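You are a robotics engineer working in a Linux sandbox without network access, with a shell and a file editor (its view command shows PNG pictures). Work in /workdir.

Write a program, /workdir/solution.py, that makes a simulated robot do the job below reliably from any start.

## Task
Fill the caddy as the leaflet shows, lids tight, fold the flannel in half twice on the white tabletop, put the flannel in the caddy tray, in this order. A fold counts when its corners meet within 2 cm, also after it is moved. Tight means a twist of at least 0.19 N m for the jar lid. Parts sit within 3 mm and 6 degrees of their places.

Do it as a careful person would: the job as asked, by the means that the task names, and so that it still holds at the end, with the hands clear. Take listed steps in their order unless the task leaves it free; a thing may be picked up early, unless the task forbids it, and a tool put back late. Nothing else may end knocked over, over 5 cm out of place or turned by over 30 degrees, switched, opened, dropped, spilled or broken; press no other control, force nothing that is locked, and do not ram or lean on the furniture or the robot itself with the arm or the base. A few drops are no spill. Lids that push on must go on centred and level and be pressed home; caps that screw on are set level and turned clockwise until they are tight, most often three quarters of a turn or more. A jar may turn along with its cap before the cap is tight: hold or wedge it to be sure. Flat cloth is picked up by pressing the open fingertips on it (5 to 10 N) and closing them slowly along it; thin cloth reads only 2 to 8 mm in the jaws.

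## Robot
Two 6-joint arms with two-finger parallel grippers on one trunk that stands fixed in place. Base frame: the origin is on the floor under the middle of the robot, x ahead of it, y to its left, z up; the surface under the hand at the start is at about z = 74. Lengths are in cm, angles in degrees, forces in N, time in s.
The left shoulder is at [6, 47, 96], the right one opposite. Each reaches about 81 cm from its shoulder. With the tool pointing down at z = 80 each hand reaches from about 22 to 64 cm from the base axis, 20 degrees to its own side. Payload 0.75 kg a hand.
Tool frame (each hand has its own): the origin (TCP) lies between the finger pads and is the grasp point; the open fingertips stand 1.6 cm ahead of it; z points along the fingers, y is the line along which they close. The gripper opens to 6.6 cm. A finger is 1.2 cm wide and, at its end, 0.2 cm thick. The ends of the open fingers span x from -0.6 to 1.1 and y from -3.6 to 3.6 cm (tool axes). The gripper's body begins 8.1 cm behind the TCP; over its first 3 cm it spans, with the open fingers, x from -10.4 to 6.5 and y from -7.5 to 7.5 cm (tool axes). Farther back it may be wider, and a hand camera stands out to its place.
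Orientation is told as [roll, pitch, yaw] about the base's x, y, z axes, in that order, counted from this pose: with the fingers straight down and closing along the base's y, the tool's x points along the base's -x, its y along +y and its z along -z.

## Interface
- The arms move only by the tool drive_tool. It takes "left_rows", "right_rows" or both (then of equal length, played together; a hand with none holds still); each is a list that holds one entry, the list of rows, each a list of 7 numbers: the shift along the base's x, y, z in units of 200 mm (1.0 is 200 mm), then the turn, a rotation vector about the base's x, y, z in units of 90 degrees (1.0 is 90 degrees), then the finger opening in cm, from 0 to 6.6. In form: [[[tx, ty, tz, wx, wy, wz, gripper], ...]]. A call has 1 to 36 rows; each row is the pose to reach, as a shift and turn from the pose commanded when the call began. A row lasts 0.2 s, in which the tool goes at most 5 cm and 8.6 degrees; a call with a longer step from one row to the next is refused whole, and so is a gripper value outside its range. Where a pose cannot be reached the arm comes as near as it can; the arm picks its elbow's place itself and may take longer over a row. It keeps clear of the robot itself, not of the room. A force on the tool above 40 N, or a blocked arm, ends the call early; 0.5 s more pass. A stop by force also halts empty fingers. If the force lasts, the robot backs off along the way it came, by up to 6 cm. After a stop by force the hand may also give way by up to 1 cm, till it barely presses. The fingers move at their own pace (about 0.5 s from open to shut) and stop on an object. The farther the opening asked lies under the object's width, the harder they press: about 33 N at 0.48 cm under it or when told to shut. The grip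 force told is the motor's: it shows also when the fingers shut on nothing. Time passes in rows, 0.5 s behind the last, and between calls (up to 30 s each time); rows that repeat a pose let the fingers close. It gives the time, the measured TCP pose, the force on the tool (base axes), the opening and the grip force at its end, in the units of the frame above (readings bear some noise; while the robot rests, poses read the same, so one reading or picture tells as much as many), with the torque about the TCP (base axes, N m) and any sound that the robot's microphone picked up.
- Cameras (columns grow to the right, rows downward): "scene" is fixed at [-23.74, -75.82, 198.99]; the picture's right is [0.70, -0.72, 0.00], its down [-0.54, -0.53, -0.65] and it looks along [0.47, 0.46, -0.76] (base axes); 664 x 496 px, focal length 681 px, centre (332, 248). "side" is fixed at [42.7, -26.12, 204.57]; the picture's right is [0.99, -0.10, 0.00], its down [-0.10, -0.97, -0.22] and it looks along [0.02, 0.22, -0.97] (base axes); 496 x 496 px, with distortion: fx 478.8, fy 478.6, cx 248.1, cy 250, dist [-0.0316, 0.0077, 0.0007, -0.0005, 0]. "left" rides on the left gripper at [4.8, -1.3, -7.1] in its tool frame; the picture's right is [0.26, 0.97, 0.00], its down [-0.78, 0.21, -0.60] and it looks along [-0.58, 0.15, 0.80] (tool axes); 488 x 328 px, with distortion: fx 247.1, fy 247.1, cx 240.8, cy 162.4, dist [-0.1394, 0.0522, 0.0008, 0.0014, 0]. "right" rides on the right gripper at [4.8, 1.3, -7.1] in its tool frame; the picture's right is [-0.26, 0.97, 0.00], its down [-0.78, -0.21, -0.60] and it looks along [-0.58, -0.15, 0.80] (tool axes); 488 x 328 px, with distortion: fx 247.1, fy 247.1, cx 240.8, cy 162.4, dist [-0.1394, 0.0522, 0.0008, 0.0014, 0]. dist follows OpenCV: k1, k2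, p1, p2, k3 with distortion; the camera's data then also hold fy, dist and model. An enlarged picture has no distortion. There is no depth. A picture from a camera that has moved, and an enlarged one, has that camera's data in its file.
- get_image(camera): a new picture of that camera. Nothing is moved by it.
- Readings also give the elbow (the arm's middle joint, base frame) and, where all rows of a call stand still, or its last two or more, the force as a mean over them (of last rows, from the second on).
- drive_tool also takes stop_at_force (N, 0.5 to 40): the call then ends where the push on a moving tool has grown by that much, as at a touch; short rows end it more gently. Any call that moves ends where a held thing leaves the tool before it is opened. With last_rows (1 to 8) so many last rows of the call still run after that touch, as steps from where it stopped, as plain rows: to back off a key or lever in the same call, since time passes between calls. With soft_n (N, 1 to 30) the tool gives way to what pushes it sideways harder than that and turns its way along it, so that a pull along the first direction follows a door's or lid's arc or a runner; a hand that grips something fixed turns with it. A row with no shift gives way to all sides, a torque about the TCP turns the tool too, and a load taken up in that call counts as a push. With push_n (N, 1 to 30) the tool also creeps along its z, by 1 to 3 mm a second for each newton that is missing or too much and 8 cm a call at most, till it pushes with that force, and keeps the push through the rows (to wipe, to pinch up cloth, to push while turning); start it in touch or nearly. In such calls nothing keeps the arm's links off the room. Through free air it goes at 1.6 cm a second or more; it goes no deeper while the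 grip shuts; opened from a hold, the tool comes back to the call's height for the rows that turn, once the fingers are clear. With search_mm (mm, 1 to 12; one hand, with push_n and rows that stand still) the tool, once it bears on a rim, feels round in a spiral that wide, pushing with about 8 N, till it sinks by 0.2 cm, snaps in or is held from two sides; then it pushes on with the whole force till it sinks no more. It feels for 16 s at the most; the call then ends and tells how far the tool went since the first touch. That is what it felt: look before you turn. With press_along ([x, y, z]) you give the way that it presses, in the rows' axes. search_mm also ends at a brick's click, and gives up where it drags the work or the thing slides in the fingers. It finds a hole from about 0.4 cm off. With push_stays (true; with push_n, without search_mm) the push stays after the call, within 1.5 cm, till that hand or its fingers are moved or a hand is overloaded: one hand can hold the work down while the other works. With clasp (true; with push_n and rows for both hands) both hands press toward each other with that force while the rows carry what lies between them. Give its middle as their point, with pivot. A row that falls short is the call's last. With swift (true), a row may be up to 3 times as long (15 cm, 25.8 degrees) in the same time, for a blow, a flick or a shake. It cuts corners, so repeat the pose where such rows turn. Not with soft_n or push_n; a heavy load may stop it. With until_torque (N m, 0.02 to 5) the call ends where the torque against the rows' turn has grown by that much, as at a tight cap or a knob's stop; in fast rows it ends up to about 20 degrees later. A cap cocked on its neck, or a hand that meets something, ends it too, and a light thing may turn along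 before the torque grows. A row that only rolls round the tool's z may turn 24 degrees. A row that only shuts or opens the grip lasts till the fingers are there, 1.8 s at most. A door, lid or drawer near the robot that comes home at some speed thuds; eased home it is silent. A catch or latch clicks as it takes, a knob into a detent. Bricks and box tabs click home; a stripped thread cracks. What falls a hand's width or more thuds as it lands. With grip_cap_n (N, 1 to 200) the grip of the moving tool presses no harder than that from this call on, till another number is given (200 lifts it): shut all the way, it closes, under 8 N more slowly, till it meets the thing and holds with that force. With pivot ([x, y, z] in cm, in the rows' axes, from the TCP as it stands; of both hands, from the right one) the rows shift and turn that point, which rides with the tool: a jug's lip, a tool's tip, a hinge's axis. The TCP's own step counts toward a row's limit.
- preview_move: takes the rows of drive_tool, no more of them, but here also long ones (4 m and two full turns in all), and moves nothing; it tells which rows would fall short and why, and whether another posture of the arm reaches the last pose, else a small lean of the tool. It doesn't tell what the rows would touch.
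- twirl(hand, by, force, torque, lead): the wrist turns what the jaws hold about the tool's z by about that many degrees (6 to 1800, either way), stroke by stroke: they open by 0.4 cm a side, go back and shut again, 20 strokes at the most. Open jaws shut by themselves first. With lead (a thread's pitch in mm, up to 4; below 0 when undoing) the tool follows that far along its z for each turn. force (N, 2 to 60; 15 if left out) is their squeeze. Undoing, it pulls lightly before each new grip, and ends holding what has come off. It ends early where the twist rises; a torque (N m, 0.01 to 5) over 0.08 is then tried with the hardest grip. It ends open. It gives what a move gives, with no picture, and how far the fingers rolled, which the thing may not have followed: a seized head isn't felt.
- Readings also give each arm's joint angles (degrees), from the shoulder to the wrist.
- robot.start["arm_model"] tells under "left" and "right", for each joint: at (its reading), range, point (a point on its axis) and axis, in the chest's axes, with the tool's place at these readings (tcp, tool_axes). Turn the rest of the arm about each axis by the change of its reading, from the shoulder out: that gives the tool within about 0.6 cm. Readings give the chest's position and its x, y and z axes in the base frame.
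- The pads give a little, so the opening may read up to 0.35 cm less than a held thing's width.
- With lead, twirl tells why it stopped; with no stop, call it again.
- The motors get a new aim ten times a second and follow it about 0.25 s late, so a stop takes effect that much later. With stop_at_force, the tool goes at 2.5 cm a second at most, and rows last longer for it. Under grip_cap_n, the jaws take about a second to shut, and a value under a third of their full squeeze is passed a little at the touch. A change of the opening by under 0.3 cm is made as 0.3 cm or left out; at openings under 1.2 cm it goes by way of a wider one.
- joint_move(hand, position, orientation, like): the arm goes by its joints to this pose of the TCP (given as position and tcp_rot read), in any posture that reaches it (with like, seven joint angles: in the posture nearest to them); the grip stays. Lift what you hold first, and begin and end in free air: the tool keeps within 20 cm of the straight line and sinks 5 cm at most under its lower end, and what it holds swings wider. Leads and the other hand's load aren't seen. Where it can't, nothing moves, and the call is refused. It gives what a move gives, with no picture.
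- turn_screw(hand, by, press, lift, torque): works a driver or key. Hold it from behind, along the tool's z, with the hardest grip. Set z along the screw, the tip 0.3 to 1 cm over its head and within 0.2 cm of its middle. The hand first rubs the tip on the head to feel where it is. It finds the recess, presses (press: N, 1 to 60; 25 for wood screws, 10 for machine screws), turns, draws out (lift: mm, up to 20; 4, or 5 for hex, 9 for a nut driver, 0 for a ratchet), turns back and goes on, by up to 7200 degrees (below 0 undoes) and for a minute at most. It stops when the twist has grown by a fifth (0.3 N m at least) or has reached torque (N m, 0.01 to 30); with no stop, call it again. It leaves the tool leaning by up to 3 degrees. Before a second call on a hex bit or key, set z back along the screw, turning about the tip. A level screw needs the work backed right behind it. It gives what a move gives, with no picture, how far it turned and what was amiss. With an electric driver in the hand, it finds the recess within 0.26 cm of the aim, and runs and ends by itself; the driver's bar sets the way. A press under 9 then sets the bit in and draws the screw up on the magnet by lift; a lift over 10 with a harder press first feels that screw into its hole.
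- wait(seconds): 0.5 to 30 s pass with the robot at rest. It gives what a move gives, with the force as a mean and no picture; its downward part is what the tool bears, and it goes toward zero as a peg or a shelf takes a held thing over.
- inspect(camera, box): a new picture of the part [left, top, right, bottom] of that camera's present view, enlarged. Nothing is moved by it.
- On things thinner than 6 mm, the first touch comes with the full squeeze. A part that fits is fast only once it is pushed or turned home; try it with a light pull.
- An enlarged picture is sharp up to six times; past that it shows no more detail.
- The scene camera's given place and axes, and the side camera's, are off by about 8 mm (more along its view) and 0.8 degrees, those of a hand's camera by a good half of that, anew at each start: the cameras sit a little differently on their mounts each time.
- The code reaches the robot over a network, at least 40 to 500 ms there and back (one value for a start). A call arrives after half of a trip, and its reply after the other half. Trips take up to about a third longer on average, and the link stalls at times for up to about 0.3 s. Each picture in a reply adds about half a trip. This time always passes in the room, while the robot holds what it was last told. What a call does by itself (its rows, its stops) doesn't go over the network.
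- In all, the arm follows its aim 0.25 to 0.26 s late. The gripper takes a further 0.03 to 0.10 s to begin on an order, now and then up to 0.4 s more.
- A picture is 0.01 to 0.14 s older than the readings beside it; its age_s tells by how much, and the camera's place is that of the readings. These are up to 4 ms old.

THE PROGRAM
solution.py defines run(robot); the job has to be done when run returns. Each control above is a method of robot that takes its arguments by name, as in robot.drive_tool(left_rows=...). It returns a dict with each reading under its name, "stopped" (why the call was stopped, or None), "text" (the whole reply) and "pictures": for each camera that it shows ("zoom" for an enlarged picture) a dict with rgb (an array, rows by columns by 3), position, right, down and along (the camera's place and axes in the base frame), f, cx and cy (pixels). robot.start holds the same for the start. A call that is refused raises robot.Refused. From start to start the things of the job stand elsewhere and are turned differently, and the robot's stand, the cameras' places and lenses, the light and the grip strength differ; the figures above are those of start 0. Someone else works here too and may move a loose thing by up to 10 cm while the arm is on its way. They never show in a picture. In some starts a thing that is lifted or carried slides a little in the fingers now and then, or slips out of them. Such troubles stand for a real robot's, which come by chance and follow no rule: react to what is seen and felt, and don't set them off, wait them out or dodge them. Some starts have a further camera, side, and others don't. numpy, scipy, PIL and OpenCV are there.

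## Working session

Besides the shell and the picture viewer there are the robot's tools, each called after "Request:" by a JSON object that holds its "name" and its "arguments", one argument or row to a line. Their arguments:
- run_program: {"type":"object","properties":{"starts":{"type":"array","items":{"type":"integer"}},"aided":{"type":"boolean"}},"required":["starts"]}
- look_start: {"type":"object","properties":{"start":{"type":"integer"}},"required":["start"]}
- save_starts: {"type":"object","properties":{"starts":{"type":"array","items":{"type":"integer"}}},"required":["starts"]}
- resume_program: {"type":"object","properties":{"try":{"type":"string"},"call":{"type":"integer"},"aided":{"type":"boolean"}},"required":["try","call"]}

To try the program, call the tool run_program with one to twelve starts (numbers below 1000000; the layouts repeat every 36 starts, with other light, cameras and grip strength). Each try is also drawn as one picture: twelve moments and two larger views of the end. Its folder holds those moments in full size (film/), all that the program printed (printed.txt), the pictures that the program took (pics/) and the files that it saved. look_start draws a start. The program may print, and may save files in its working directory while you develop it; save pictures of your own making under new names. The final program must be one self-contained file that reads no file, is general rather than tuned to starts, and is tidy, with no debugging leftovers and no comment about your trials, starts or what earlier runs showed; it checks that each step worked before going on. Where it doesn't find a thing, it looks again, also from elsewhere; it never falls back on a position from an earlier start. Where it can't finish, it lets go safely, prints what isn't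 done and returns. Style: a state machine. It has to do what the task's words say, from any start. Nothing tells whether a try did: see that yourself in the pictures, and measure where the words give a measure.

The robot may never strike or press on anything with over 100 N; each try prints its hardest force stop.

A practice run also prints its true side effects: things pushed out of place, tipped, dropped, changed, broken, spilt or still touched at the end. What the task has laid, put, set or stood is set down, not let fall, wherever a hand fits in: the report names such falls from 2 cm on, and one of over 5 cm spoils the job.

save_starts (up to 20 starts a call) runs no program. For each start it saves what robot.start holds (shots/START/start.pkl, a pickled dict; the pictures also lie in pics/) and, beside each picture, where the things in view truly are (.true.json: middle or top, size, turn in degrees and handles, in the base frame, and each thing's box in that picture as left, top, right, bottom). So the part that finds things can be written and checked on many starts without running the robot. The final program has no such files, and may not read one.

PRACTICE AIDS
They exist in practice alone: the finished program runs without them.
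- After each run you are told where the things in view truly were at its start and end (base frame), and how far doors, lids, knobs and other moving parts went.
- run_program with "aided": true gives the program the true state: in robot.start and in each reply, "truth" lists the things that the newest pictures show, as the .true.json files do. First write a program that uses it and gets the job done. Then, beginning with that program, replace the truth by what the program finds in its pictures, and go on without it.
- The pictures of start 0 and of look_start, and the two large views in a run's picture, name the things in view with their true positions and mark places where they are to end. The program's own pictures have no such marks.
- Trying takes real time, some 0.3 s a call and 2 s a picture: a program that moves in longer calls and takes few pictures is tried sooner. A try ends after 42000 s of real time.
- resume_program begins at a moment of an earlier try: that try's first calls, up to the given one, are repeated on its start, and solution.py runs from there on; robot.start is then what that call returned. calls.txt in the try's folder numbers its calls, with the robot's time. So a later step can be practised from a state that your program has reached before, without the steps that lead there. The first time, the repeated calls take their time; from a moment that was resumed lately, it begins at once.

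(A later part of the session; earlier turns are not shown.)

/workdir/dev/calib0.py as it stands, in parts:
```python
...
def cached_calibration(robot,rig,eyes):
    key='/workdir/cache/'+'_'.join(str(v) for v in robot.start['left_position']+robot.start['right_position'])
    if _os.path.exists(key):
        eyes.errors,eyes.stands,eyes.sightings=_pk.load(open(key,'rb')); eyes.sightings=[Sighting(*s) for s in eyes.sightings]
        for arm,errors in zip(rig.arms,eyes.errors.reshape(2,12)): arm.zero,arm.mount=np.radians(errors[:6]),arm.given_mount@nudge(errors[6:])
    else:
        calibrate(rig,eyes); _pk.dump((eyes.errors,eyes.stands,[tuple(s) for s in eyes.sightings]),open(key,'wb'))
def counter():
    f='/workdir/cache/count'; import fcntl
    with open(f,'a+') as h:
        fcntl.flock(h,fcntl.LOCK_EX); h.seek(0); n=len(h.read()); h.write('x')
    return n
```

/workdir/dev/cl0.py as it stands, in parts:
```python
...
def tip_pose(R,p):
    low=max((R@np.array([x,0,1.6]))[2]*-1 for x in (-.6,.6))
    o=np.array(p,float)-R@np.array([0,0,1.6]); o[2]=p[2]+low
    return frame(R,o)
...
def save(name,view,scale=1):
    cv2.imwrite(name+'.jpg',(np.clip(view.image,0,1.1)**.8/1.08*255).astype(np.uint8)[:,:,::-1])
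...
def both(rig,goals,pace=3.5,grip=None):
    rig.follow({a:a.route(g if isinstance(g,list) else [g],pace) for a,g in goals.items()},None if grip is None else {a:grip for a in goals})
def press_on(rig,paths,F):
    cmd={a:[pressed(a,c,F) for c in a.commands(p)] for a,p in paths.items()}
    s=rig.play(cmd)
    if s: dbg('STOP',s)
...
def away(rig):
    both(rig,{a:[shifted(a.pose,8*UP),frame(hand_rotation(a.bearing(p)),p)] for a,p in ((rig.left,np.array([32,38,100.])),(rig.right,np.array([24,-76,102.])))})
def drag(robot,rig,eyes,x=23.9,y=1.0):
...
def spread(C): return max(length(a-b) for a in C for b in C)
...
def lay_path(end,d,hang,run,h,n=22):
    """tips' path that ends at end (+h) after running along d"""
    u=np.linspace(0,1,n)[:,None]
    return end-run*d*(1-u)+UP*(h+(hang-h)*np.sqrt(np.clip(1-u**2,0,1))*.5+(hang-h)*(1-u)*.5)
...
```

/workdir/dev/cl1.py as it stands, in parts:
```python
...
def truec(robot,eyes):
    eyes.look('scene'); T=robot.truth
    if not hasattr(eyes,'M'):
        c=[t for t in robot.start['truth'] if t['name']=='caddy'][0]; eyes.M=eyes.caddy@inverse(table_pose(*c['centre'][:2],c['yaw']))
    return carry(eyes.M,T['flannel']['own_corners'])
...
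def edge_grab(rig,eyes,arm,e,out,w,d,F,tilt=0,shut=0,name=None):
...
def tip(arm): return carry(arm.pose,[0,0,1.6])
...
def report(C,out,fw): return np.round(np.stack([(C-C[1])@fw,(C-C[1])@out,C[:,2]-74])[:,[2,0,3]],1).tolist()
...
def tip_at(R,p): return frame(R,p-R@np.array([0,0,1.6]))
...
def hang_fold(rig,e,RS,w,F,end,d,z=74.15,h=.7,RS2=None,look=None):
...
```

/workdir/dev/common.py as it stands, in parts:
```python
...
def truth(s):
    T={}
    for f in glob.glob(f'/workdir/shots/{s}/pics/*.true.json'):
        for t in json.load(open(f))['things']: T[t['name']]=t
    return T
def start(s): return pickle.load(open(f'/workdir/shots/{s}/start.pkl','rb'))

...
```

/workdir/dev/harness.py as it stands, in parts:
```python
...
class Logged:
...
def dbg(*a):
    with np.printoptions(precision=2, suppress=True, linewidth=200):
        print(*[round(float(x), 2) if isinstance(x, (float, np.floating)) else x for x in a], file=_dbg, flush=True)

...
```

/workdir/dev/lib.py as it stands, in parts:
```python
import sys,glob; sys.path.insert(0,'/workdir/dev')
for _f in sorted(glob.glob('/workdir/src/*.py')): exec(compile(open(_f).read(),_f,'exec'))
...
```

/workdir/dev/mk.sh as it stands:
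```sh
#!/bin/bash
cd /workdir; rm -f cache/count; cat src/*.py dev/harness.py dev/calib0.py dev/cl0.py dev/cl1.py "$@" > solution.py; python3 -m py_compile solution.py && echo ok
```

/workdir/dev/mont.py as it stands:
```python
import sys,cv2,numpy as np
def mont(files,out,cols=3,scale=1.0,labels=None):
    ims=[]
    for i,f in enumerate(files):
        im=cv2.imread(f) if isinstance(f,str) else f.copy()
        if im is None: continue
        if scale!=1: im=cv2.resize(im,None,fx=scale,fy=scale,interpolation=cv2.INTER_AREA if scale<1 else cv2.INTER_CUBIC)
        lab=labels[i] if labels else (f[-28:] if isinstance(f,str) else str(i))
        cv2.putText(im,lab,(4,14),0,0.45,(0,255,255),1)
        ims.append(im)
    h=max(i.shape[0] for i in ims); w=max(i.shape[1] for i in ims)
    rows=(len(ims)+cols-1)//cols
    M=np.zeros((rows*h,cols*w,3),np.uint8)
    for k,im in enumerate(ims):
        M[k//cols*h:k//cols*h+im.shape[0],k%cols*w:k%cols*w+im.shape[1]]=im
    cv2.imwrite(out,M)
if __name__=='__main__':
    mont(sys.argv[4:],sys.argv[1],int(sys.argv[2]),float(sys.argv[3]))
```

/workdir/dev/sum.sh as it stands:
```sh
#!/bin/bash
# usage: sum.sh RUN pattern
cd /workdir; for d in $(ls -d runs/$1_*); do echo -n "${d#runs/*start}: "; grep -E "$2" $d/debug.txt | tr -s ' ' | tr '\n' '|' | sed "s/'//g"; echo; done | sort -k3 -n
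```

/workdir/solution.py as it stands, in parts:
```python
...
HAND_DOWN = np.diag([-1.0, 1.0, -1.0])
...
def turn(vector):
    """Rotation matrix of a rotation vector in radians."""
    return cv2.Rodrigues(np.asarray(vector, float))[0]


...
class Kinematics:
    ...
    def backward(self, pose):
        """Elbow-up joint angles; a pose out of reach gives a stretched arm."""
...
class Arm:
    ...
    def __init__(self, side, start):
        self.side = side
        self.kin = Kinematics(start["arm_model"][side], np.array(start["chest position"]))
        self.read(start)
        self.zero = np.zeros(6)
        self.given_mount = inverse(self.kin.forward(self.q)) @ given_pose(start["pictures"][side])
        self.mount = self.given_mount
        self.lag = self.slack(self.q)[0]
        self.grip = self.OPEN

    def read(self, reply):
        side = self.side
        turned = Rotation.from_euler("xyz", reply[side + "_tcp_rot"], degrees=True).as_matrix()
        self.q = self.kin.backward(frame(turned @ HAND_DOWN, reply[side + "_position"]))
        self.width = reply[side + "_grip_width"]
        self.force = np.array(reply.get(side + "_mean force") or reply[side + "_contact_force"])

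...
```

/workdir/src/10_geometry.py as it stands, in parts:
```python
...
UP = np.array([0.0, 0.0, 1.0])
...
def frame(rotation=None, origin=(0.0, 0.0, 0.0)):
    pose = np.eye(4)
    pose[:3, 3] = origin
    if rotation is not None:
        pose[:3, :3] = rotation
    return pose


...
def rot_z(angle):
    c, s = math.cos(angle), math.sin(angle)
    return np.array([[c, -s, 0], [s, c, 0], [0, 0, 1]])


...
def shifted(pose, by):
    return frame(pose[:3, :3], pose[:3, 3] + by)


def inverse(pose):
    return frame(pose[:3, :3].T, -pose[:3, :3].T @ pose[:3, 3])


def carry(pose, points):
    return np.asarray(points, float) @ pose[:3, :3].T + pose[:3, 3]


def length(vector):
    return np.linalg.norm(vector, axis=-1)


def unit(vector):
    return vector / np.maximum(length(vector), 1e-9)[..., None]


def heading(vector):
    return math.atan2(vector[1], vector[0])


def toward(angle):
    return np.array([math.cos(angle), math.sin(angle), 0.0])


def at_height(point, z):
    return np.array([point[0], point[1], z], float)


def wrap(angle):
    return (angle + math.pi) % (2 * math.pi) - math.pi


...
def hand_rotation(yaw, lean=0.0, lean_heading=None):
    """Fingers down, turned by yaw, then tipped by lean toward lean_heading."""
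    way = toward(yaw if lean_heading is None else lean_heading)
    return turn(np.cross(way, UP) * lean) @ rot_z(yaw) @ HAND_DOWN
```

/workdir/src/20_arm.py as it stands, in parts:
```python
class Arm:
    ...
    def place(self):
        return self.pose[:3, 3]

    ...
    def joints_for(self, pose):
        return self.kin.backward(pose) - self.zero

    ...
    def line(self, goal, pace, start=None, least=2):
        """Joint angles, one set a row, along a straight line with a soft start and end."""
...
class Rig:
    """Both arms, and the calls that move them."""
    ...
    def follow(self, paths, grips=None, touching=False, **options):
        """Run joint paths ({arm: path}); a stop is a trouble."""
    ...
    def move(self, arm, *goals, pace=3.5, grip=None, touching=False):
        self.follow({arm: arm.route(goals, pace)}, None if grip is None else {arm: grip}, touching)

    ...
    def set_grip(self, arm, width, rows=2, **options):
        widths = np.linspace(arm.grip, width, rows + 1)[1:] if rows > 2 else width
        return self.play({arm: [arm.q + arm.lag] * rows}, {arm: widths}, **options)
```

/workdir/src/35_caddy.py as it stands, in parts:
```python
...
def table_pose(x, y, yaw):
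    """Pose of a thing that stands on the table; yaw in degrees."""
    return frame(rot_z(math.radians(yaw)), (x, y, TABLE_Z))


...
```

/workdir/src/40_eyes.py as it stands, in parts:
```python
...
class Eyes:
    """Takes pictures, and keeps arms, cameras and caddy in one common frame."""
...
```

View /workdir/view/m.png

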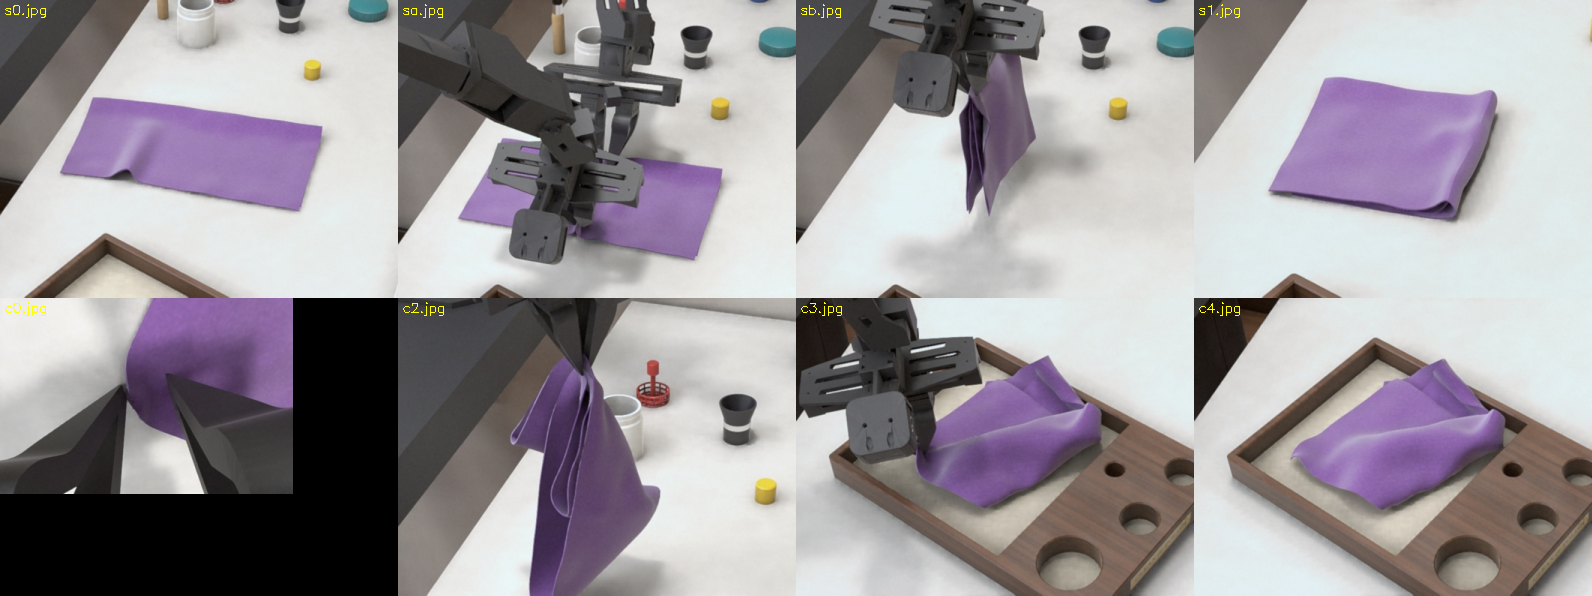

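```bash
cd /workdir
cat > dev/cl2.py <<'E'
def rotate_strip(rig,m0,h0,m1,h1,half=9):
    L,Rr=rig.left,rig.right
    def poses(u,up=0):
        m=at_height(m0+(m1-m0)*u,74.1+up); h=h0+(h1-h0)*u; ax=toward(h); r={}
        for k,s in ((L,1),(Rr,-1)):
            p=m+s*(half+.35*u)*ax
            r[k]=tip_pose(hand_rotation(h,math.radians(12),heading(-s*ax)),p)
        return r
    both(rig,{k:[poses(0,10)[k],poses(0,1.5)[k]] for k in rig.arms},grip=1.5)
    press_on(rig,{k:k.line(poses(0)[k],.8) for k in rig.arms},4)
    press_on(rig,{k:[k.joints_for(poses(u)[k]) for u in np.linspace(0,1,20)] for k in rig.arms},4)
    both(rig,{k:[poses(1,3)[k],poses(1,10)[k]] for k in rig.arms},2)
def two_folds(robot,rig,eyes,sr=2.0,w=4.2,F=7,off1=0,off2=0,pics=False):
    L,Rr=rig.left,rig.right
    C=drag(robot,rig,eyes,27); lean=math.radians(14); along=unit(at_height(C[3]+C[0]-C[2]-C[1],0))
    both(rig,{k:shifted(k.pose,6*UP) for k in rig.arms})
    hang_fold(rig,{L:(C[3]+C[0])/2-3.3*along+off1*X,Rr:(C[2]+C[1])/2+3.3*along+off1*X},{L:hand_rotation(heading(-along),lean),Rr:hand_rotation(heading(along),lean)},4.2,7,np.array([32,3,0]),-X,RS2={L:hand_rotation(-math.pi/2,lean),Rr:hand_rotation(math.pi/2,lean)})
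    both(rig,{k:shifted(k.pose,6*UP) for k in rig.arms})
    C=truec(robot,eyes); dbg('GAP1',(C[3]-C[0])[:2],(C[2]-C[1])[:2]); along=unit(at_height(C[3]+C[0]-C[2]-C[1],0))
    rotate_strip(rig,C.mean(0)-7*np.cross(along,UP),heading(along),np.array([41,3,74]),0); away(rig)
    C=truec(robot,eyes); dbg('GAP1r',(C[3]-C[0])[:2],(C[2]-C[1])[:2]); save('s0',eyes.look('scene',np.array([40,3,74]),18))
    fw=unit(at_height(C[3]+C[0]-C[2]-C[1],0)); lf=np.cross(UP,fw); lean=math.radians(22)
    def look(t):
        D=truec(robot,eyes); dbg('MID',t,(D-C)@fw if t=='a' else D[:,2]-74)
        if pics: save('s'+t,eyes.look('scene',np.array([40,3,80]),16))
    m=C.mean(0)+off2*fw
    hang_fold(rig,{L:m+11.5*lf,Rr:m+sr*lf},{L:hand_rotation(heading(lf),lean,heading(-lf)),Rr:hand_rotation(heading(-lf),lean,heading(lf))},w,F,np.array([43,1,0]),X,74.25,.9,look=look)
    away(rig); C=truec(robot,eyes); save('s1',eyes.look('scene',np.array([37,2,74]),12)); dbg('FOLD2',report(C,Y,X),'SPREAD',spread(C))
def carry3(robot,rig,eyes,kind,pos=0,w=4.4,tilt=6,F=7,gap=.7):
    A=rig.right; C=truec(robot,eyes); O=carry(eyes.M,robot.truth['flannel']['corners']); m=at_height(O.mean(0),74); u=unit(at_height(O[length(O-C.mean(0)).argmin()]-m,0))
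    o1,o2=rot_z(math.pi/4)@u,rot_z(-math.pi/4)@u
    d,s={'spine':(-o2,o1),'o1':(o1,o2),'o2':(o2,o1),'s1':(-o1,o2)}[kind]
    e=m+pos*s; e=e+d*(max(O@d)-e@d)
    log=edge_grab(rig,eyes,A,e,d,w,w-gap,F,tilt,name='c'); a=tip(A); p0=A.pose; R=p0[:3,:3]; off=at_height(a-m,0); v=unit(off); H=length(off)+10
    P=lay_path(a,v,length(off),H,0)[::-1]; P[:,2]=np.maximum(P[:,2],a[2]); rig.follow({A:[A.joints_for(tip_at(R,p)) for p in P]})
    D=truec(robot,eyes); hang=D-tip(A); save('c2',eyes.look('scene',tip(A)-7*UP,13))
    T=robot.truth['caddy']; cad=eyes.M@table_pose(*T['centre'][:2],T['yaw']); tray=carry(cad,[0,4.6,.95])
    rot=rot_z(wrap(heading(-cad[:3,0])-heading(d))); off=rot@off; end=tray+off+1.0*UP; v=unit(off)
    R=rot@R; P=lay_path(end,v,length(off)+7.5,H-1,0)
    rig.move(A,shifted(A.pose,3*UP),frame(R,at_height(P[0],A.place[2]+3)),pace=2.5); rig.move(A,tip_at(R,P[0]),pace=1.5); rig.follow({A:[A.joints_for(tip_at(R,p)) for p in P]}); save('c3',eyes.look('scene',tray,14))
    rig.set_grip(A,3.5,4); rig.move(A,shifted(A.pose,5*UP+v),pace=1.5); rig.move(A,shifted(A.pose,10*UP),frame(hand_rotation(1.2),(30,10,100)))
    G=truec(robot,eyes); save('c4',eyes.look('scene',tray,14)); T=robot.truth['caddy']; cad=eyes.M@table_pose(*T['centre'][:2],T['yaw'])
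    dbg('CARRY',kind,pos,*log,'hangspread',spread(D),'corners',(carry(inverse(cad),G)-[0,4.6,.95]).round(1).tolist(),'SPREAD',spread(G))
E
cat > dev/exp18.py <<'E'
FV=[dict(sr=2.0),dict(sr=3.2),dict(sr=2.0,off1=.2,off2=-.3),dict(sr=3.2,off1=.2,off2=-.3,F=5,w=4.6)]
CV=[dict(kind='spine',w=3.2,tilt=5),dict(kind='o1',pos=4.5),dict(kind='o2',pos=4.5),dict(kind='o1',pos=1.5),dict(kind='spine',w=4.4,tilt=6)]
def main(robot):
    robot=Logged(robot); n=counter(); rig=Rig(robot); eyes=Eyes(rig); cached_calibration(robot,rig,eyes); dbg('VAR',n,FV[n%4])
    two_folds(robot,rig,eyes,**FV[n%4]); carry3(robot,rig,eyes,**CV[n%5])
E
sed -i 's#dev/cl1.py#dev/cl1.py dev/cl2.py#' dev/mk.sh; dev/mk.sh dev/exp18.py
```

```text
ok
```

Request:
{"name": "run_program", "arguments": {
  "starts": [33,69,105,141,177],
  "aided": true
}}

```text
start 33: the program ran to its end; ended at 51 s after 25 calls; force stops 0; side effects: flannel is still touched; picture: runs/026_start33/film.png
truly, at the start (base frame, cm): caddy middle [46.9, -31.0, 75.5], turned 70.0 degrees; soaking jar middle [32.6, 28.0, 76.8], turned -9.0 degrees; ring sieve middle [32.9, 40.0, 76.3], turned 20.0 degrees; silver wash bottle middle [48.6, 54.4, 78.5], turned 135.0 degrees; eye loupe middle [44.2, 34.2, 76.2], turned -122.0 degrees; ring brush middle [26.3, 32.2, 78.5], turned -59.0 degrees; jar lid middle [54.0, 41.6, 74.7], turned 42.0 degrees; bottle cap middle [50.0, 23.3, 75.0], turned -127.0 degrees; flannel middle [47.0, 6.3, 74.2], its own corners [[30.8, 19.1, 74.1], [33.7, -9.3, 74.3], [63.2, -6.6, 74.1], [60.5, 21.9, 74.1]], 97% lying open; white tabletop top [56.2, 7.5, 74.0], turned -90.0 degrees; caddy tray top [42.6, -29.5, 74.8], turned 70.0 degrees
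truly, at the end (base frame, cm): caddy middle [46.9, -31.0, 75.5], turned 70.0 degrees; soaking jar middle [32.6, 28.0, 76.8], turned -9.0 degrees; ring sieve middle [32.9, 40.0, 76.3], turned 20.0 degrees; silver wash bottle middle [48.6, 54.4, 78.5], turned 135.0 degrees; eye loupe middle [44.2, 34.2, 76.2], turned -122.0 degrees; ring brush middle [26.3, 32.2, 78.5], turned -59.0 degrees; jar lid middle [54.0, 41.6, 74.7], turned 42.0 degrees; bottle cap middle [50.0, 23.3, 75.0], turned -127.0 degrees; flannel middle [39.8, 3.2, 74.2], its own corners [[55.9, 3.9, 74.1], [29.3, -9.1, 74.1], [29.4, -9.6, 74.3], [56.2, 3.1, 74.2]], 50% lying open; white tabletop top [56.2, 7.5, 74.0], turned -90.0 degrees; caddy tray top [42.6, -29.5, 74.8], turned 70.0 degrees; leaflet middle [77.1, -4.9, 87.3], turned -91.0 degrees

start 69: the program ran to its end; ended at 64 s after 24 calls; force stops 0; side effects: flannel is still touched; picture: runs/026_start69/film.png
truly, at the start (base frame, cm): caddy middle [46.9, -31.1, 75.5], turned 70.0 degrees; soaking jar middle [32.6, 27.9, 76.8], turned -9.0 degrees; ring sieve middle [32.9, 40.0, 76.3], turned 20.0 degrees; silver wash bottle middle [48.6, 54.3, 78.5], turned 135.0 degrees; eye loupe middle [44.2, 34.2, 76.2], turned -122.0 degrees; ring brush middle [26.3, 32.2, 78.5], turned -59.0 degrees; jar lid middle [54.0, 41.6, 74.7], turned 42.0 degrees; bottle cap middle [50.0, 23.3, 75.0], turned -127.0 degrees; flannel middle [47.0, 6.3, 74.2], its own corners [[30.8, 19.1, 74.1], [33.6, -9.3, 74.3], [63.2, -6.6, 74.1], [60.5, 21.9, 74.1]], 97% lying open; white tabletop top [56.2, 7.5, 74.0], turned -90.0 degrees; caddy tray top [42.6, -29.5, 74.8], turned 70.0 degrees
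truly, at the end (base frame, cm): caddy middle [46.9, -31.1, 75.5], turned 70.0 degrees; soaking jar middle [32.6, 27.9, 76.8], turned -9.0 degrees; ring sieve middle [32.9, 40.0, 76.3], turned 20.0 degrees; silver wash bottle middle [48.6, 54.3, 78.5], turned 135.0 degrees; eye loupe middle [44.2, 34.2, 76.2], turned -122.0 degrees; ring brush middle [26.3, 32.2, 78.5], turned -59.0 degrees; jar lid middle [54.0, 41.6, 74.7], turned 42.0 degrees; bottle cap middle [50.0, 23.3, 75.0], turned -127.0 degrees; flannel middle [39.7, 3.2, 74.2], its own corners [[56.2, 4.2, 74.1], [30.1, -9.8, 74.1], [28.8, -9.1, 74.2], [55.7, 3.0, 74.3]], 52% lying open; white tabletop top [56.2, 7.5, 74.0], turned -90.0 degrees; caddy tray top [42.6, -29.5, 74.8], turned 70.0 degrees; leaflet middle [77.1, -5.0, 87.3], turned -91.0 degrees

start 105: the program ran to its end; ended at 62 s after 25 calls; force stops 0; side effects: flannel is still touched; picture: runs/026_start105/film.png
truly, at the start (base frame, cm): caddy middle [46.9, -31.1, 75.5], turned 70.0 degrees; soaking jar middle [32.6, 27.9, 76.8], turned -9.0 degrees; ring sieve middle [32.9, 40.0, 76.3], turned 20.0 degrees; silver wash bottle middle [48.6, 54.3, 78.5], turned 135.0 degrees; eye loupe middle [44.2, 34.2, 76.2], turned -122.0 degrees; ring brush middle [26.3, 32.2, 78.5], turned -59.0 degrees; jar lid middle [54.0, 41.6, 74.7], turned 42.0 degrees; bottle cap middle [50.0, 23.3, 75.0], turned -127.0 degrees; flannel middle [47.0, 6.3, 74.2], its own corners [[30.8, 19.1, 74.1], [33.6, -9.3, 74.3], [63.2, -6.6, 74.1], [60.5, 21.9, 74.1]], 97% lying open; white tabletop top [56.2, 7.5, 74.0], turned -90.0 degrees; caddy tray top [42.6, -29.5, 74.8], turned 70.0 degrees
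truly, at the end (base frame, cm): caddy middle [46.9, -31.1, 75.5], turned 70.0 degrees; soaking jar middle [32.6, 27.9, 76.8], turned -9.0 degrees; ring sieve middle [32.9, 40.0, 76.3], turned 20.0 degrees; silver wash bottle middle [48.6, 54.3, 78.5], turned 135.0 degrees; eye loupe middle [44.2, 34.2, 76.2], turned -122.0 degrees; ring brush middle [26.3, 32.2, 78.5], turned -59.0 degrees; jar lid middle [54.0, 41.6, 74.7], turned 42.0 degrees; bottle cap middle [50.0, 23.3, 75.0], turned -127.0 degrees; flannel middle [39.6, 3.1, 74.2], its own corners [[55.9, 4.0, 74.1], [29.3, -9.4, 74.1], [29.2, -9.8, 74.3], [56.2, 3.0, 74.1]], 51% lying open; white tabletop top [56.2, 7.5, 74.0], turned -90.0 degrees; caddy tray top [42.6, -29.5, 74.8], turned 70.0 degrees; leaflet middle [77.1, -5.0, 87.3], turned -91.0 degrees

start 141: the program ran to its end; ended at 68 s after 24 calls; force stops 0; side effects: flannel is still touched; picture: runs/026_start141/film.png
truly, at the start (base frame, cm): caddy middle [46.9, -31.1, 75.5], turned 70.0 degrees; soaking jar middle [32.6, 27.9, 76.8], turned -9.0 degrees; ring sieve middle [32.9, 40.0, 76.3], turned 20.0 degrees; silver wash bottle middle [48.6, 54.3, 78.5], turned 135.0 degrees; eye loupe middle [44.2, 34.2, 76.2], turned -122.0 degrees; ring brush middle [26.3, 32.2, 78.5], turned -59.0 degrees; jar lid middle [54.0, 41.6, 74.7], turned 42.0 degrees; bottle cap middle [50.0, 23.3, 75.0], turned -127.0 degrees; flannel middle [47.0, 6.3, 74.2], its own corners [[30.8, 19.1, 74.1], [33.6, -9.3, 74.3], [63.2, -6.6, 74.1], [60.5, 21.9, 74.1]], 97% lying open; white tabletop top [56.2, 7.5, 74.0], turned -90.0 degrees; caddy tray top [42.6, -29.5, 74.8], turned 70.0 degrees
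truly, at the end (base frame, cm): caddy middle [46.9, -31.1, 75.5], turned 70.0 degrees; soaking jar middle [32.6, 27.9, 76.8], turned -9.0 degrees; ring sieve middle [32.9, 40.0, 76.3], turned 20.0 degrees; silver wash bottle middle [48.6, 54.3, 78.5], turned 135.0 degrees; eye loupe middle [44.2, 34.2, 76.2], turned -122.0 degrees; ring brush middle [26.3, 32.2, 78.5], turned -59.0 degrees; jar lid middle [54.0, 41.6, 74.7], turned 42.0 degrees; bottle cap middle [50.0, 23.3, 75.0], turned -127.0 degrees; flannel middle [40.0, 3.1, 74.2], its own corners [[56.2, 4.2, 74.1], [29.7, -9.6, 74.1], [29.9, -9.8, 74.2], [56.5, 3.6, 74.3]], 51% lying open; white tabletop top [56.2, 7.5, 74.0], turned -90.0 degrees; caddy tray top [42.6, -29.5, 74.8], turned 70.0 degrees; leaflet middle [77.1, -5.0, 87.3], turned -91.0 degrees

start 177: the program ran to its end; ended at 56 s after 24 calls; force stops 0; side effects: flannel is still touched; picture: runs/026_start177/film.png
truly, at the start (base frame, cm): caddy middle [46.9, -31.1, 75.5], turned 70.0 degrees; soaking jar middle [32.6, 27.9, 76.8], turned -9.0 degrees; ring sieve middle [32.9, 40.0, 76.3], turned 20.0 degrees; silver wash bottle middle [48.6, 54.3, 78.5], turned 135.0 degrees; eye loupe middle [44.2, 34.2, 76.2], turned -122.0 degrees; ring brush middle [26.3, 32.2, 78.5], turned -59.0 degrees; jar lid middle [54.0, 41.6, 74.7], turned 42.0 degrees; bottle cap middle [50.0, 23.3, 75.0], turned -127.0 degrees; flannel middle [47.0, 6.3, 74.2], its own corners [[30.8, 19.1, 74.1], [33.6, -9.3, 74.3], [63.2, -6.6, 74.1], [60.5, 21.9, 74.1]], 97% lying open; white tabletop top [56.2, 7.5, 74.0], turned -90.0 degrees; caddy tray top [42.6, -29.5, 74.8], turned 70.0 degrees
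truly, at the end (base frame, cm): caddy middle [46.9, -31.1, 75.5], turned 70.0 degrees; soaking jar middle [32.6, 27.9, 76.8], turned -9.0 degrees; ring sieve middle [32.9, 40.0, 76.3], turned 20.0 degrees; silver wash bottle middle [48.6, 54.3, 78.5], turned 135.0 degrees; eye loupe middle [44.2, 34.2, 76.2], turned -122.0 degrees; ring brush middle [26.3, 32.2, 78.5], turned -59.0 degrees; jar lid middle [54.0, 41.6, 74.7], turned 42.0 degrees; bottle cap middle [50.0, 23.3, 75.0], turned -127.0 degrees; flannel middle [39.8, 3.4, 74.2], its own corners [[56.0, 4.6, 74.1], [29.5, -9.2, 74.1], [29.9, -9.8, 74.2], [56.4, 4.0, 74.3]], 51% lying open; white tabletop top [56.2, 7.5, 74.0], turned -90.0 degrees; caddy tray top [42.6, -29.5, 74.8], turned 70.0 degrees; leaflet middle [77.1, -5.0, 87.3], turned -91.0 degrees
```

```bash
cd /workdir; dev/sum.sh 026 'VAR|GAP1|width|MID|FOLD2|CARRY|CRASH|STOP|Error|Trouble' | sed 's/width\([^|]\{0,11\}\)[^|]*|/w\1|/g'
```

```text
105: VAR 0 {sr: 2.0}|w stopped in|GAP1 [ 1. -0.31] [ 0.3 -0.1]|STOP a hand is out of reach|CRASH ~~~~~~^^^^^^^^^^^^^^^^^^^^^^^^^^^^^^^^^^^^^^^^^^^^^^^^^^^^^^^^^^^^^^^^^^^^^^^^^| raise Trouble(stop)|<run_path>.Trouble: a hand is out of reach|
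177: VAR 1 {sr: 3.2}|w 0.19 0.36 |GAP1 [0.6 0.09] [0.7 0.09]|STOP a hand is out of reach|CRASH ~~~~~~^^^^^^^^^^^^^^^^^^^^^^^^^^^^^^^^^^^^^^^^^^^^^^^^^^^^^^^^^^^^^^^^^^^^^^^^^| raise Trouble(stop)|<run_path>.Trouble: a hand is out of reach|
141: VAR 2 {sr: 2.0, off1: 0.2, off2: -0.3}|w 0.22 0.24 |GAP1 [ 0.6 -0.01] [0.4 0.1]|STOP a hand is out of reach|CRASH ~~~~~~^^^^^^^^^^^^^^^^^^^^^^^^^^^^^^^^^^^^^^^^^^^^^^^^^^^^^^^^^^^^^^^^^^^^^^^^^| raise Trouble(stop)|<run_path>.Trouble: a hand is out of reach|
69: VAR 3 {sr: 3.2, off1: 0.2, off2: -0.3, F: 5, w: 4.6}|w 0.21 0.23 |GAP1 [ 0.79 -1.01] [-1.21 -0.79]|STOP a hand is out of reach|CRASH ~~~~~~^^^^^^^^^^^^^^^^^^^^^^^^^^^^^^^^^^^^^^^^^^^^^^^^^^^^^^^^^^^^^^^^^^^^^^^^^| raise Trouble(stop)|<run_path>.Trouble: a hand is out of reach|
33: VAR 4 {sr: 2.0}|w stopped in|GAP1 [ 0.9 -0.21] [ 0.5 -0.1]|STOP a hand is out of reach|CRASH ~~~~~~^^^^^^^^^^^^^^^^^^^^^^^^^^^^^^^^^^^^^^^^^^^^^^^^^^^^^^^^^^^^^^^^^^^^^^^^^| raise Trouble(stop)|<run_path>.Trouble: a hand is out of reach|
```

```bash
cd /workdir; python3 - <<'E'
p='dev/cl2.py'; s=open(p).read()
s=s.replace("r[k]=tip_pose(hand_rotation(h,math.radians(12),heading(-s*ax)),p)","r[k]=tip_pose(hand_rotation(h-(math.pi/2 if s>0 else 0),math.radians(18)),p)")
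s=s.replace("np.array([41,3,74])","np.array([40,5,74])").replace("np.array([43,1,0])","np.array([43,3,0])").replace("np.array([37,2,74])","np.array([37,4,74])")
open(p,'w').write(s)
E
dev/mk.sh dev/exp18.py
cat > dev/mock.py <<'E'
"""kinematics-only stand-in for the robot: catches reach and row errors offline"""
import sys,os,math,numpy as np,importlib.util
sys.path.insert(0,'/workdir/dev'); import common
from scipy.spatial.transform import Rotation as Ro
def module(path='/workdir/solution.py'):
    os.makedirs('/tmp/mock',exist_ok=True); os.chdir('/tmp/mock')
    sp=importlib.util.spec_from_file_location('sol',path); S=importlib.util.module_from_spec(sp); sys.modules['sol']=S; sp.loader.exec_module(S); return S
class Mock:
    class Refused(Exception): pass
    def __init__(self,S,n=33):
        self.S=S; self.start=common.start(n); self.rig=S.Rig(self); self.P={a.side:a.pose for a in self.rig.arms}; self.g={'left':6.6,'right':6.6}; self.worst={}
    def reply(self,text=''):
        r={'stopped':None,'text':text,'pictures':{}}
        for s,P in self.P.items():
            r[s+'_position']=list(P[:3,3]); r[s+'_tcp_rot']=list(Ro.from_matrix(P[:3,:3]@self.S.HAND_DOWN.T).as_euler('xyz',degrees=True)); r[s+'_grip_width']=self.g[s]; r[s+'_contact_force']=[0,0,0]
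        return r
    def drive_tool(self,**kw):
        S=self.S
        for a in self.rig.arms:
            rows=kw.get(a.side+'_rows')
            if not rows: continue
            base=self.P[a.side]
            for r in rows[0]:
                P=S.frame(S.turn(np.array(r[3:6])*math.pi/2)@base[:3,:3],base[:3,3]+20*np.array(r[:3])); q=a.kin.backward(P)
                if np.any(q<a.kin.low) or np.any(q>a.kin.high) or q[2]<math.radians(24): print('REACH',a.side,P[:3,3].round(1),np.degrees(q).round())
            self.P[a.side]=P; self.g[a.side]=r[6]
        return self.reply()
E
cat > /tmp/t.py <<'E'
import sys; sys.path.insert(0,'/workdir/dev')
from mock import *
S=module(); m=Mock(S); rig=S.Rig(m); 
print(np.degrees(rig.left.kin.low),np.degrees(rig.left.kin.high))
S.rotate_strip(rig,np.array([39.5,3,74]),math.pi/2,np.array([40,5,74]),0); S.away(rig); print('rot ok')
L,R=rig.arms; lean=math.radians(22); lf=S.Y; mm=np.array([40,-2.4,74])
S.hang_fold(rig,{L:mm+11.5*lf,R:mm+2*lf},{L:S.hand_rotation(S.heading(lf),lean,S.heading(-lf)),R:S.hand_rotation(S.heading(-lf),lean,S.heading(lf))},4.2,7,np.array([43,3,0]),S.X,74.25,.9)
print(np.degrees(L.q),np.degrees(R.q))
E
python3 /tmp/t.py
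```

```text
ok
[-175. -104.    2. -175. -105. -175.] [175.  70. 178. 175. 126. 175.]
rot ok
[ -38.80589403   38.13996408   81.92396193  -23.52213289   45.96269911
 -114.57534617] [ 43.81578424  45.65175185  67.25492656  19.91536069  50.965772
 123.57769734]
```

Request:
{"name": "run_program", "arguments": {
  "starts": [33,69,105,141,177],
  "aided": true
}}

```text
start 33: the program ran to its end; ended at 145 s after 63 calls; force stops 0; side effects: none; picture: runs/027_start33/film.png
truly, at the start (base frame, cm): caddy middle [46.9, -31.0, 75.5], turned 70.0 degrees; soaking jar middle [32.6, 28.0, 76.8], turned -9.0 degrees; ring sieve middle [32.9, 40.0, 76.3], turned 20.0 degrees; silver wash bottle middle [48.6, 54.4, 78.5], turned 135.0 degrees; eye loupe middle [44.2, 34.2, 76.2], turned -122.0 degrees; ring brush middle [26.3, 32.2, 78.5], turned -59.0 degrees; jar lid middle [54.0, 41.6, 74.7], turned 42.0 degrees; bottle cap middle [50.0, 23.3, 75.0], turned -127.0 degrees; flannel middle [47.0, 6.3, 74.2], its own corners [[30.8, 19.1, 74.1], [33.7, -9.3, 74.3], [63.2, -6.6, 74.1], [60.5, 21.9, 74.1]], 97% lying open; white tabletop top [56.2, 7.5, 74.0], turned -90.0 degrees; caddy tray top [42.6, -29.5, 74.8], turned 70.0 degrees
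truly, at the end (base frame, cm): caddy middle [46.9, -31.0, 75.5], turned 70.0 degrees; soaking jar middle [32.6, 28.0, 76.8], turned -9.0 degrees; ring sieve middle [32.9, 40.0, 76.3], turned 20.0 degrees; silver wash bottle middle [48.6, 54.4, 78.5], turned 135.0 degrees; eye loupe middle [44.2, 34.2, 76.2], turned -122.0 degrees; ring brush middle [26.3, 32.2, 78.5], turned -59.0 degrees; jar lid middle [54.0, 41.6, 74.7], turned 42.0 degrees; bottle cap middle [50.0, 23.3, 75.0], turned -127.0 degrees; flannel middle [44.3, -29.3, 75.6], its own corners [[36.0, -31.0, 74.9], [34.4, -31.5, 74.9], [34.4, -32.9, 74.9], [37.2, -33.1, 74.9]], 26% lying open; white tabletop top [56.2, 7.5, 74.0], turned -90.0 degrees; caddy tray top [42.6, -29.5, 74.8], turned 70.0 degrees

start 69: the program ran to its end; ended at 149 s after 63 calls; force stops 0; side effects: none; picture: runs/027_start69/film.png
truly, at the start (base frame, cm): caddy middle [46.9, -31.1, 75.5], turned 70.0 degrees; soaking jar middle [32.6, 27.9, 76.8], turned -9.0 degrees; ring sieve middle [32.9, 40.0, 76.3], turned 20.0 degrees; silver wash bottle middle [48.6, 54.3, 78.5], turned 135.0 degrees; eye loupe middle [44.2, 34.2, 76.2], turned -122.0 degrees; ring brush middle [26.3, 32.2, 78.5], turned -59.0 degrees; jar lid middle [54.0, 41.6, 74.7], turned 42.0 degrees; bottle cap middle [50.0, 23.3, 75.0], turned -127.0 degrees; flannel middle [47.0, 6.3, 74.2], its own corners [[30.8, 19.1, 74.1], [33.6, -9.3, 74.3], [63.2, -6.6, 74.1], [60.5, 21.9, 74.1]], 97% lying open; white tabletop top [56.2, 7.5, 74.0], turned -90.0 degrees; caddy tray top [42.6, -29.5, 74.8], turned 70.0 degrees
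truly, at the end (base frame, cm): caddy middle [46.9, -31.1, 75.5], turned 70.0 degrees; soaking jar middle [32.6, 27.9, 76.8], turned -9.0 degrees; ring sieve middle [32.9, 40.0, 76.3], turned 20.0 degrees; silver wash bottle middle [48.6, 54.3, 78.5], turned 135.0 degrees; eye loupe middle [44.2, 34.2, 76.2], turned -122.0 degrees; ring brush middle [26.3, 32.2, 78.5], turned -59.0 degrees; jar lid middle [54.0, 41.6, 74.7], turned 42.0 degrees; bottle cap middle [50.0, 23.3, 75.0], turned -127.0 degrees; flannel middle [46.1, -20.0, 76.2], its own corners [[42.1, -10.8, 74.1], [44.4, -7.9, 74.5], [34.6, -30.8, 75.1], [38.7, -16.5, 75.0]], 32% lying open; white tabletop top [56.2, 7.5, 74.0], turned -90.0 degrees; caddy tray top [42.6, -29.5, 74.8], turned 70.0 degrees

start 105: the program ran to its end; ended at 166 s after 64 calls; force stops 0; side effects: none; picture: runs/027_start105/film.png
truly, at the start (base frame, cm): caddy middle [46.9, -31.1, 75.5], turned 70.0 degrees; soaking jar middle [32.6, 27.9, 76.8], turned -9.0 degrees; ring sieve middle [32.9, 40.0, 76.3], turned 20.0 degrees; silver wash bottle middle [48.6, 54.3, 78.5], turned 135.0 degrees; eye loupe middle [44.2, 34.2, 76.2], turned -122.0 degrees; ring brush middle [26.3, 32.2, 78.5], turned -59.0 degrees; jar lid middle [54.0, 41.6, 74.7], turned 42.0 degrees; bottle cap middle [50.0, 23.3, 75.0], turned -127.0 degrees; flannel middle [47.0, 6.3, 74.2], its own corners [[30.8, 19.1, 74.1], [33.6, -9.3, 74.3], [63.2, -6.6, 74.1], [60.5, 21.9, 74.1]], 97% lying open; white tabletop top [56.2, 7.5, 74.0], turned -90.0 degrees; caddy tray top [42.6, -29.5, 74.8], turned 70.0 degrees
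truly, at the end (base frame, cm): caddy middle [46.9, -31.1, 75.5], turned 70.0 degrees; soaking jar middle [32.6, 27.9, 76.8], turned -9.0 degrees; ring sieve middle [32.9, 40.0, 76.3], turned 20.0 degrees; silver wash bottle middle [48.6, 54.3, 78.5], turned 135.0 degrees; eye loupe middle [44.2, 34.2, 76.2], turned -122.0 degrees; ring brush middle [26.3, 32.2, 78.5], turned -59.0 degrees; jar lid middle [54.0, 41.6, 74.7], turned 42.0 degrees; bottle cap middle [50.0, 23.3, 75.0], turned -127.0 degrees; flannel middle [41.2, -22.5, 75.9], its own corners [[35.0, -13.0, 74.1], [47.1, -37.1, 74.9], [49.6, -35.4, 74.9], [36.1, -14.5, 74.2]], 37% lying open; white tabletop top [56.2, 7.5, 74.0], turned -90.0 degrees; caddy tray top [42.6, -29.5, 74.8], turned 70.0 degrees

start 141: the program ran to its end; ended at 128 s after 45 calls; force stops 0; side effects: none; picture: runs/027_start141/film.png
truly, at the start (base frame, cm): caddy middle [46.9, -31.1, 75.5], turned 70.0 degrees; soaking jar middle [32.6, 27.9, 76.8], turned -9.0 degrees; ring sieve middle [32.9, 40.0, 76.3], turned 20.0 degrees; silver wash bottle middle [48.6, 54.3, 78.5], turned 135.0 degrees; eye loupe middle [44.2, 34.2, 76.2], turned -122.0 degrees; ring brush middle [26.3, 32.2, 78.5], turned -59.0 degrees; jar lid middle [54.0, 41.6, 74.7], turned 42.0 degrees; bottle cap middle [50.0, 23.3, 75.0], turned -127.0 degrees; flannel middle [47.0, 6.3, 74.2], its own corners [[30.8, 19.1, 74.1], [33.6, -9.3, 74.3], [63.2, -6.6, 74.1], [60.5, 21.9, 74.1]], 97% lying open; white tabletop top [56.2, 7.5, 74.0], turned -90.0 degrees; caddy tray top [42.6, -29.5, 74.8], turned 70.0 degrees
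truly, at the end (base frame, cm): caddy middle [46.9, -31.1, 75.5], turned 70.0 degrees; soaking jar middle [32.6, 27.9, 76.8], turned -9.0 degrees; ring sieve middle [32.9, 40.0, 76.3], turned 20.0 degrees; silver wash bottle middle [48.6, 54.3, 78.5], turned 135.0 degrees; eye loupe middle [44.2, 34.2, 76.2], turned -122.0 degrees; ring brush middle [26.3, 32.2, 78.5], turned -59.0 degrees; jar lid middle [54.0, 41.6, 74.7], turned 42.0 degrees; bottle cap middle [50.0, 23.3, 75.0], turned -127.0 degrees; flannel middle [37.4, 2.8, 74.5], its own corners [[30.0, -3.9, 74.1], [29.8, -4.2, 74.3], [29.5, -4.4, 74.4], [33.0, -5.0, 74.1]], 27% lying open; white tabletop top [56.2, 7.5, 74.0], turned -90.0 degrees; caddy tray top [42.6, -29.5, 74.8], turned 70.0 degrees; leaflet middle [77.1, -5.0, 87.3], turned -91.0 degrees

start 177: the program ran to its end; ended at 112 s after 46 calls; force stops 0; side effects: none; picture: runs/027_start177/film.png
truly, at the start (base frame, cm): caddy middle [46.9, -31.1, 75.5], turned 70.0 degrees; soaking jar middle [32.6, 27.9, 76.8], turned -9.0 degrees; ring sieve middle [32.9, 40.0, 76.3], turned 20.0 degrees; silver wash bottle middle [48.6, 54.3, 78.5], turned 135.0 degrees; eye loupe middle [44.2, 34.2, 76.2], turned -122.0 degrees; ring brush middle [26.3, 32.2, 78.5], turned -59.0 degrees; jar lid middle [54.0, 41.6, 74.7], turned 42.0 degrees; bottle cap middle [50.0, 23.3, 75.0], turned -127.0 degrees; flannel middle [47.0, 6.3, 74.2], its own corners [[30.8, 19.1, 74.1], [33.6, -9.3, 74.3], [63.2, -6.6, 74.1], [60.5, 21.9, 74.1]], 97% lying open; white tabletop top [56.2, 7.5, 74.0], turned -90.0 degrees; caddy tray top [42.6, -29.5, 74.8], turned 70.0 degrees
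truly, at the end (base frame, cm): caddy middle [46.9, -31.1, 75.5], turned 70.0 degrees; soaking jar middle [32.6, 27.9, 76.8], turned -9.0 degrees; ring sieve middle [32.9, 40.0, 76.3], turned 20.0 degrees; silver wash bottle middle [48.6, 54.3, 78.5], turned 135.0 degrees; eye loupe middle [44.2, 34.2, 76.2], turned -122.0 degrees; ring brush middle [26.3, 32.2, 78.5], turned -59.0 degrees; jar lid middle [54.0, 41.6, 74.7], turned 42.0 degrees; bottle cap middle [50.0, 23.3, 75.0], turned -127.0 degrees; flannel middle [36.0, 5.5, 75.1], its own corners [[37.8, 9.2, 74.1], [27.9, 11.4, 74.1], [31.1, -6.2, 74.1], [32.2, -5.3, 74.1]], 31% lying open; white tabletop top [56.2, 7.5, 74.0], turned -90.0 degrees; caddy tray top [42.6, -29.5, 74.8], turned 70.0 degrees; leaflet middle [77.1, -5.0, 87.3], turned -91.0 degrees
```

```bash
cd /workdir; dev/sum.sh 027 'VAR|GAP1|width|MID|FOLD2|CARRY|STOP|Error|Trouble' | sed 's/width\([^|]\{0,11\}\)[^|]*|/w\1|/g'
```

```text
141: VAR 0 {sr: 2.0}|w 0.22 0.22 |GAP1 [ 1.1 -0.11] [ 0.4 -0.2]|GAP1r [-0.11 -1.1 ] [-0.2 -0.5]|w 0.37 0.44 |MID a [-1.74 1.7 1.8 -2.03]|MID b [3. 3.1 3.4 3.9]|FOLD2 [[-0.3, 0.2, 3.2], [-0.2, 0.3, -0.8], [0.4, 0.1, 0.1]] SPREAD 3.56| raise Trouble(stop)|<run_path>.Trouble: a hand is out of reach|
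69: VAR 1 {sr: 3.2}|w 0.25 0.21 |GAP1 [0.6 0.1] [ 0.3 -0.1]|GAP1r [ 0.1 -0.6] [-0. -0.3]|w 0.29 0.21 |MID a [-0.05 0.07 1.62 -1.6 ]|MID b [0.1 0.1 3. 2.9]|FOLD2 [[3.2, 7.4, 5.5], [-11.6, -6.2, -10.5], [0.1, 0.1, 0.1]] SPREAD 12.06|CARRY o1 4.5 2.17 0.86 hangspread 12.15 corners [[17.4, 6.9, -0.9], [20.9, 5.7, -0.4], [-3.9, 7.1, 0.1], [10.9, 8.1, 0.1]] SPREAD 24.92|
105: VAR 2 {sr: 2.0, off1: 0.2, off2: -0.3}|w 0.2 0.2 [-|GAP1 [ 0.5 -0. ] [0.4 0.1]|GAP1r [ 0.1 -0.5] [ 0.1 -0.3]|w 0.34 0.36 |MID a [-1.71 1.78 3.35 -1.6 ]|MID b [2.8 3. 6.3 3.5]|FOLD2 [[3.1, 1.1, 2.9], [-2.4, 0.8, -0.1], [0.1, 0.1, 0.2]] SPREAD 3.92|CARRY o2 4.5 2.13 0.25 hangspread 12.76 corners [[12.9, 12.8, -0.9], [-5.6, -6.8, -0.0], [-3.1, -8.6, -0.0], [11.9, 11.2, -0.7]] SPREAD 26.98|
33: VAR 3 {sr: 3.2, off1: 0.2, off2: -0.3, F: 5, w: 4.6}|w 0.2 0.2 [-|GAP1 [0.5 0.1] [0.5 0.2]|GAP1r [ 0.2 -0.4] [ 0.2 -0.5]|w 0.9 0.55 [|MID a [-1.93 1.38 1.48 -2.03]|MID b [2.3 2.4 3.3 3. ]|FOLD2 [[0.5, 1.2, 3.0], [-1.1, 0.9, -0.2], [0.3, 0.1, 0.1]] SPREAD 3.01|CARRY o1 1.5 2.07 0.43 hangspread 4.73 corners [[-3.7, 5.6, -0.0], [-4.7, 7.0, -0.0], [-6.1, 6.5, -0.0], [-5.3, 3.8, -0.0]] SPREAD 3.22|
177: VAR 4 {sr: 2.0}|w 0.19 0.21 |GAP1 [ 0.8 -0.01] [ 0.5 -0.1]|GAP1r [-0.01 -0.7 ] [-0. -0.4]|w 0.36 0.19 |MID a [-0.28 0.8 1.98 -1.19]|MID b [0.1 0.1 3.1 3.6]|FOLD2 [[3.0, 9.9, 4.2], [-17.6, -2.3, -16.7], [0.1, 0.1, 0.1]] SPREAD 17.89| raise Trouble(stop)|<run_path>.Trouble: a hand is out of reach|
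```

```bash
cd /workdir
dev/sum.sh 019 'VAR|PINCH|SPREAD' | cut -c1-230; which gcc g++ cc clang; python3 dev/mont.py view/m.png 4 0.6 runs/027_start141/s0.jpg runs/027_start141/s1.jpg runs/027_start105/s1.jpg runs/027_start69/s1.jpg runs/027_start33/s1.jpg runs/027_start33/c1.jpg runs/027_start33/c2.jpg runs/027_start33/c4.jpg
```

```text
321: 
69: VAR 0 {w: 4.2, F: 7, fade: None}|PINCH 2.72/-0.27 1.31/-0.28 0.21/-0.28|
429: VAR 1 {w: 4.2, F: 12, fade: None}|PINCH 2.74/-0.22 stop1.4 1.38/-0.20 0.24/-0.20|
249: VAR 2 {w: 5.2, F: 12, fade: None}|PINCH 3.32/-0.37 1.64/-0.35 0.82/-0.35|
357: VAR 3 {w: 6.4, F: 11, fade: 1}|PINCH 4.25/-0.46 2.03/-0.46 0.79/-0.47|
105: VAR 4 {w: 5, F: 7, fade: 1}|PINCH 3.22/-0.24 1.62/-0.22 0.28/-0.21|
285: VAR 5 {w: 5, F: 3, fade: None}|PINCH 3.31/-0.25 1.69/-0.27 0.38/-0.28|
213: VAR 6 {w: 4.2, F: 7, fade: None}|PINCH 2.78/-0.07 stop1.3 1.27/-0.04 0.29/-0.04|
33: VAR 7 {w: 4.2, F: 12, fade: None}|PINCH 2.67/-0.23 1.34/-0.23 0.22/-0.22|
177: VAR 8 {w: 5.2, F: 12, fade: None}|PINCH 3.23/-0.37 1.64/-0.38 1.03/-0.38|
141: VAR 9 {w: 6.4, F: 11, fade: 1}|PINCH 4.18/-0.23 stop2.2 2.13/-0.20 0.88/-0.09|
393: VAR 10 {w: 5, F: 7, fade: 1}|PINCH 3.26/-0.25 1.64/-0.26 0.84/-0.25|which: no gcc in (/usr/local/sbin:/usr/local/bin:/usr/sbin:/usr/bin:/sbin:/bin)
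which: no g++ in (/usr/local/sbin:/usr/local/bin:/usr/sbin:/usr/bin:/sbin:/bin)
which: no cc in (/usr/local/sbin:/usr/local/bin:/usr/sbin:/usr/bin:/sbin:/bin)
which: no clang in (/usr/local/sbin:/usr/local/bin:/usr/sbin:/usr/bin:/sbin:/bin)
```

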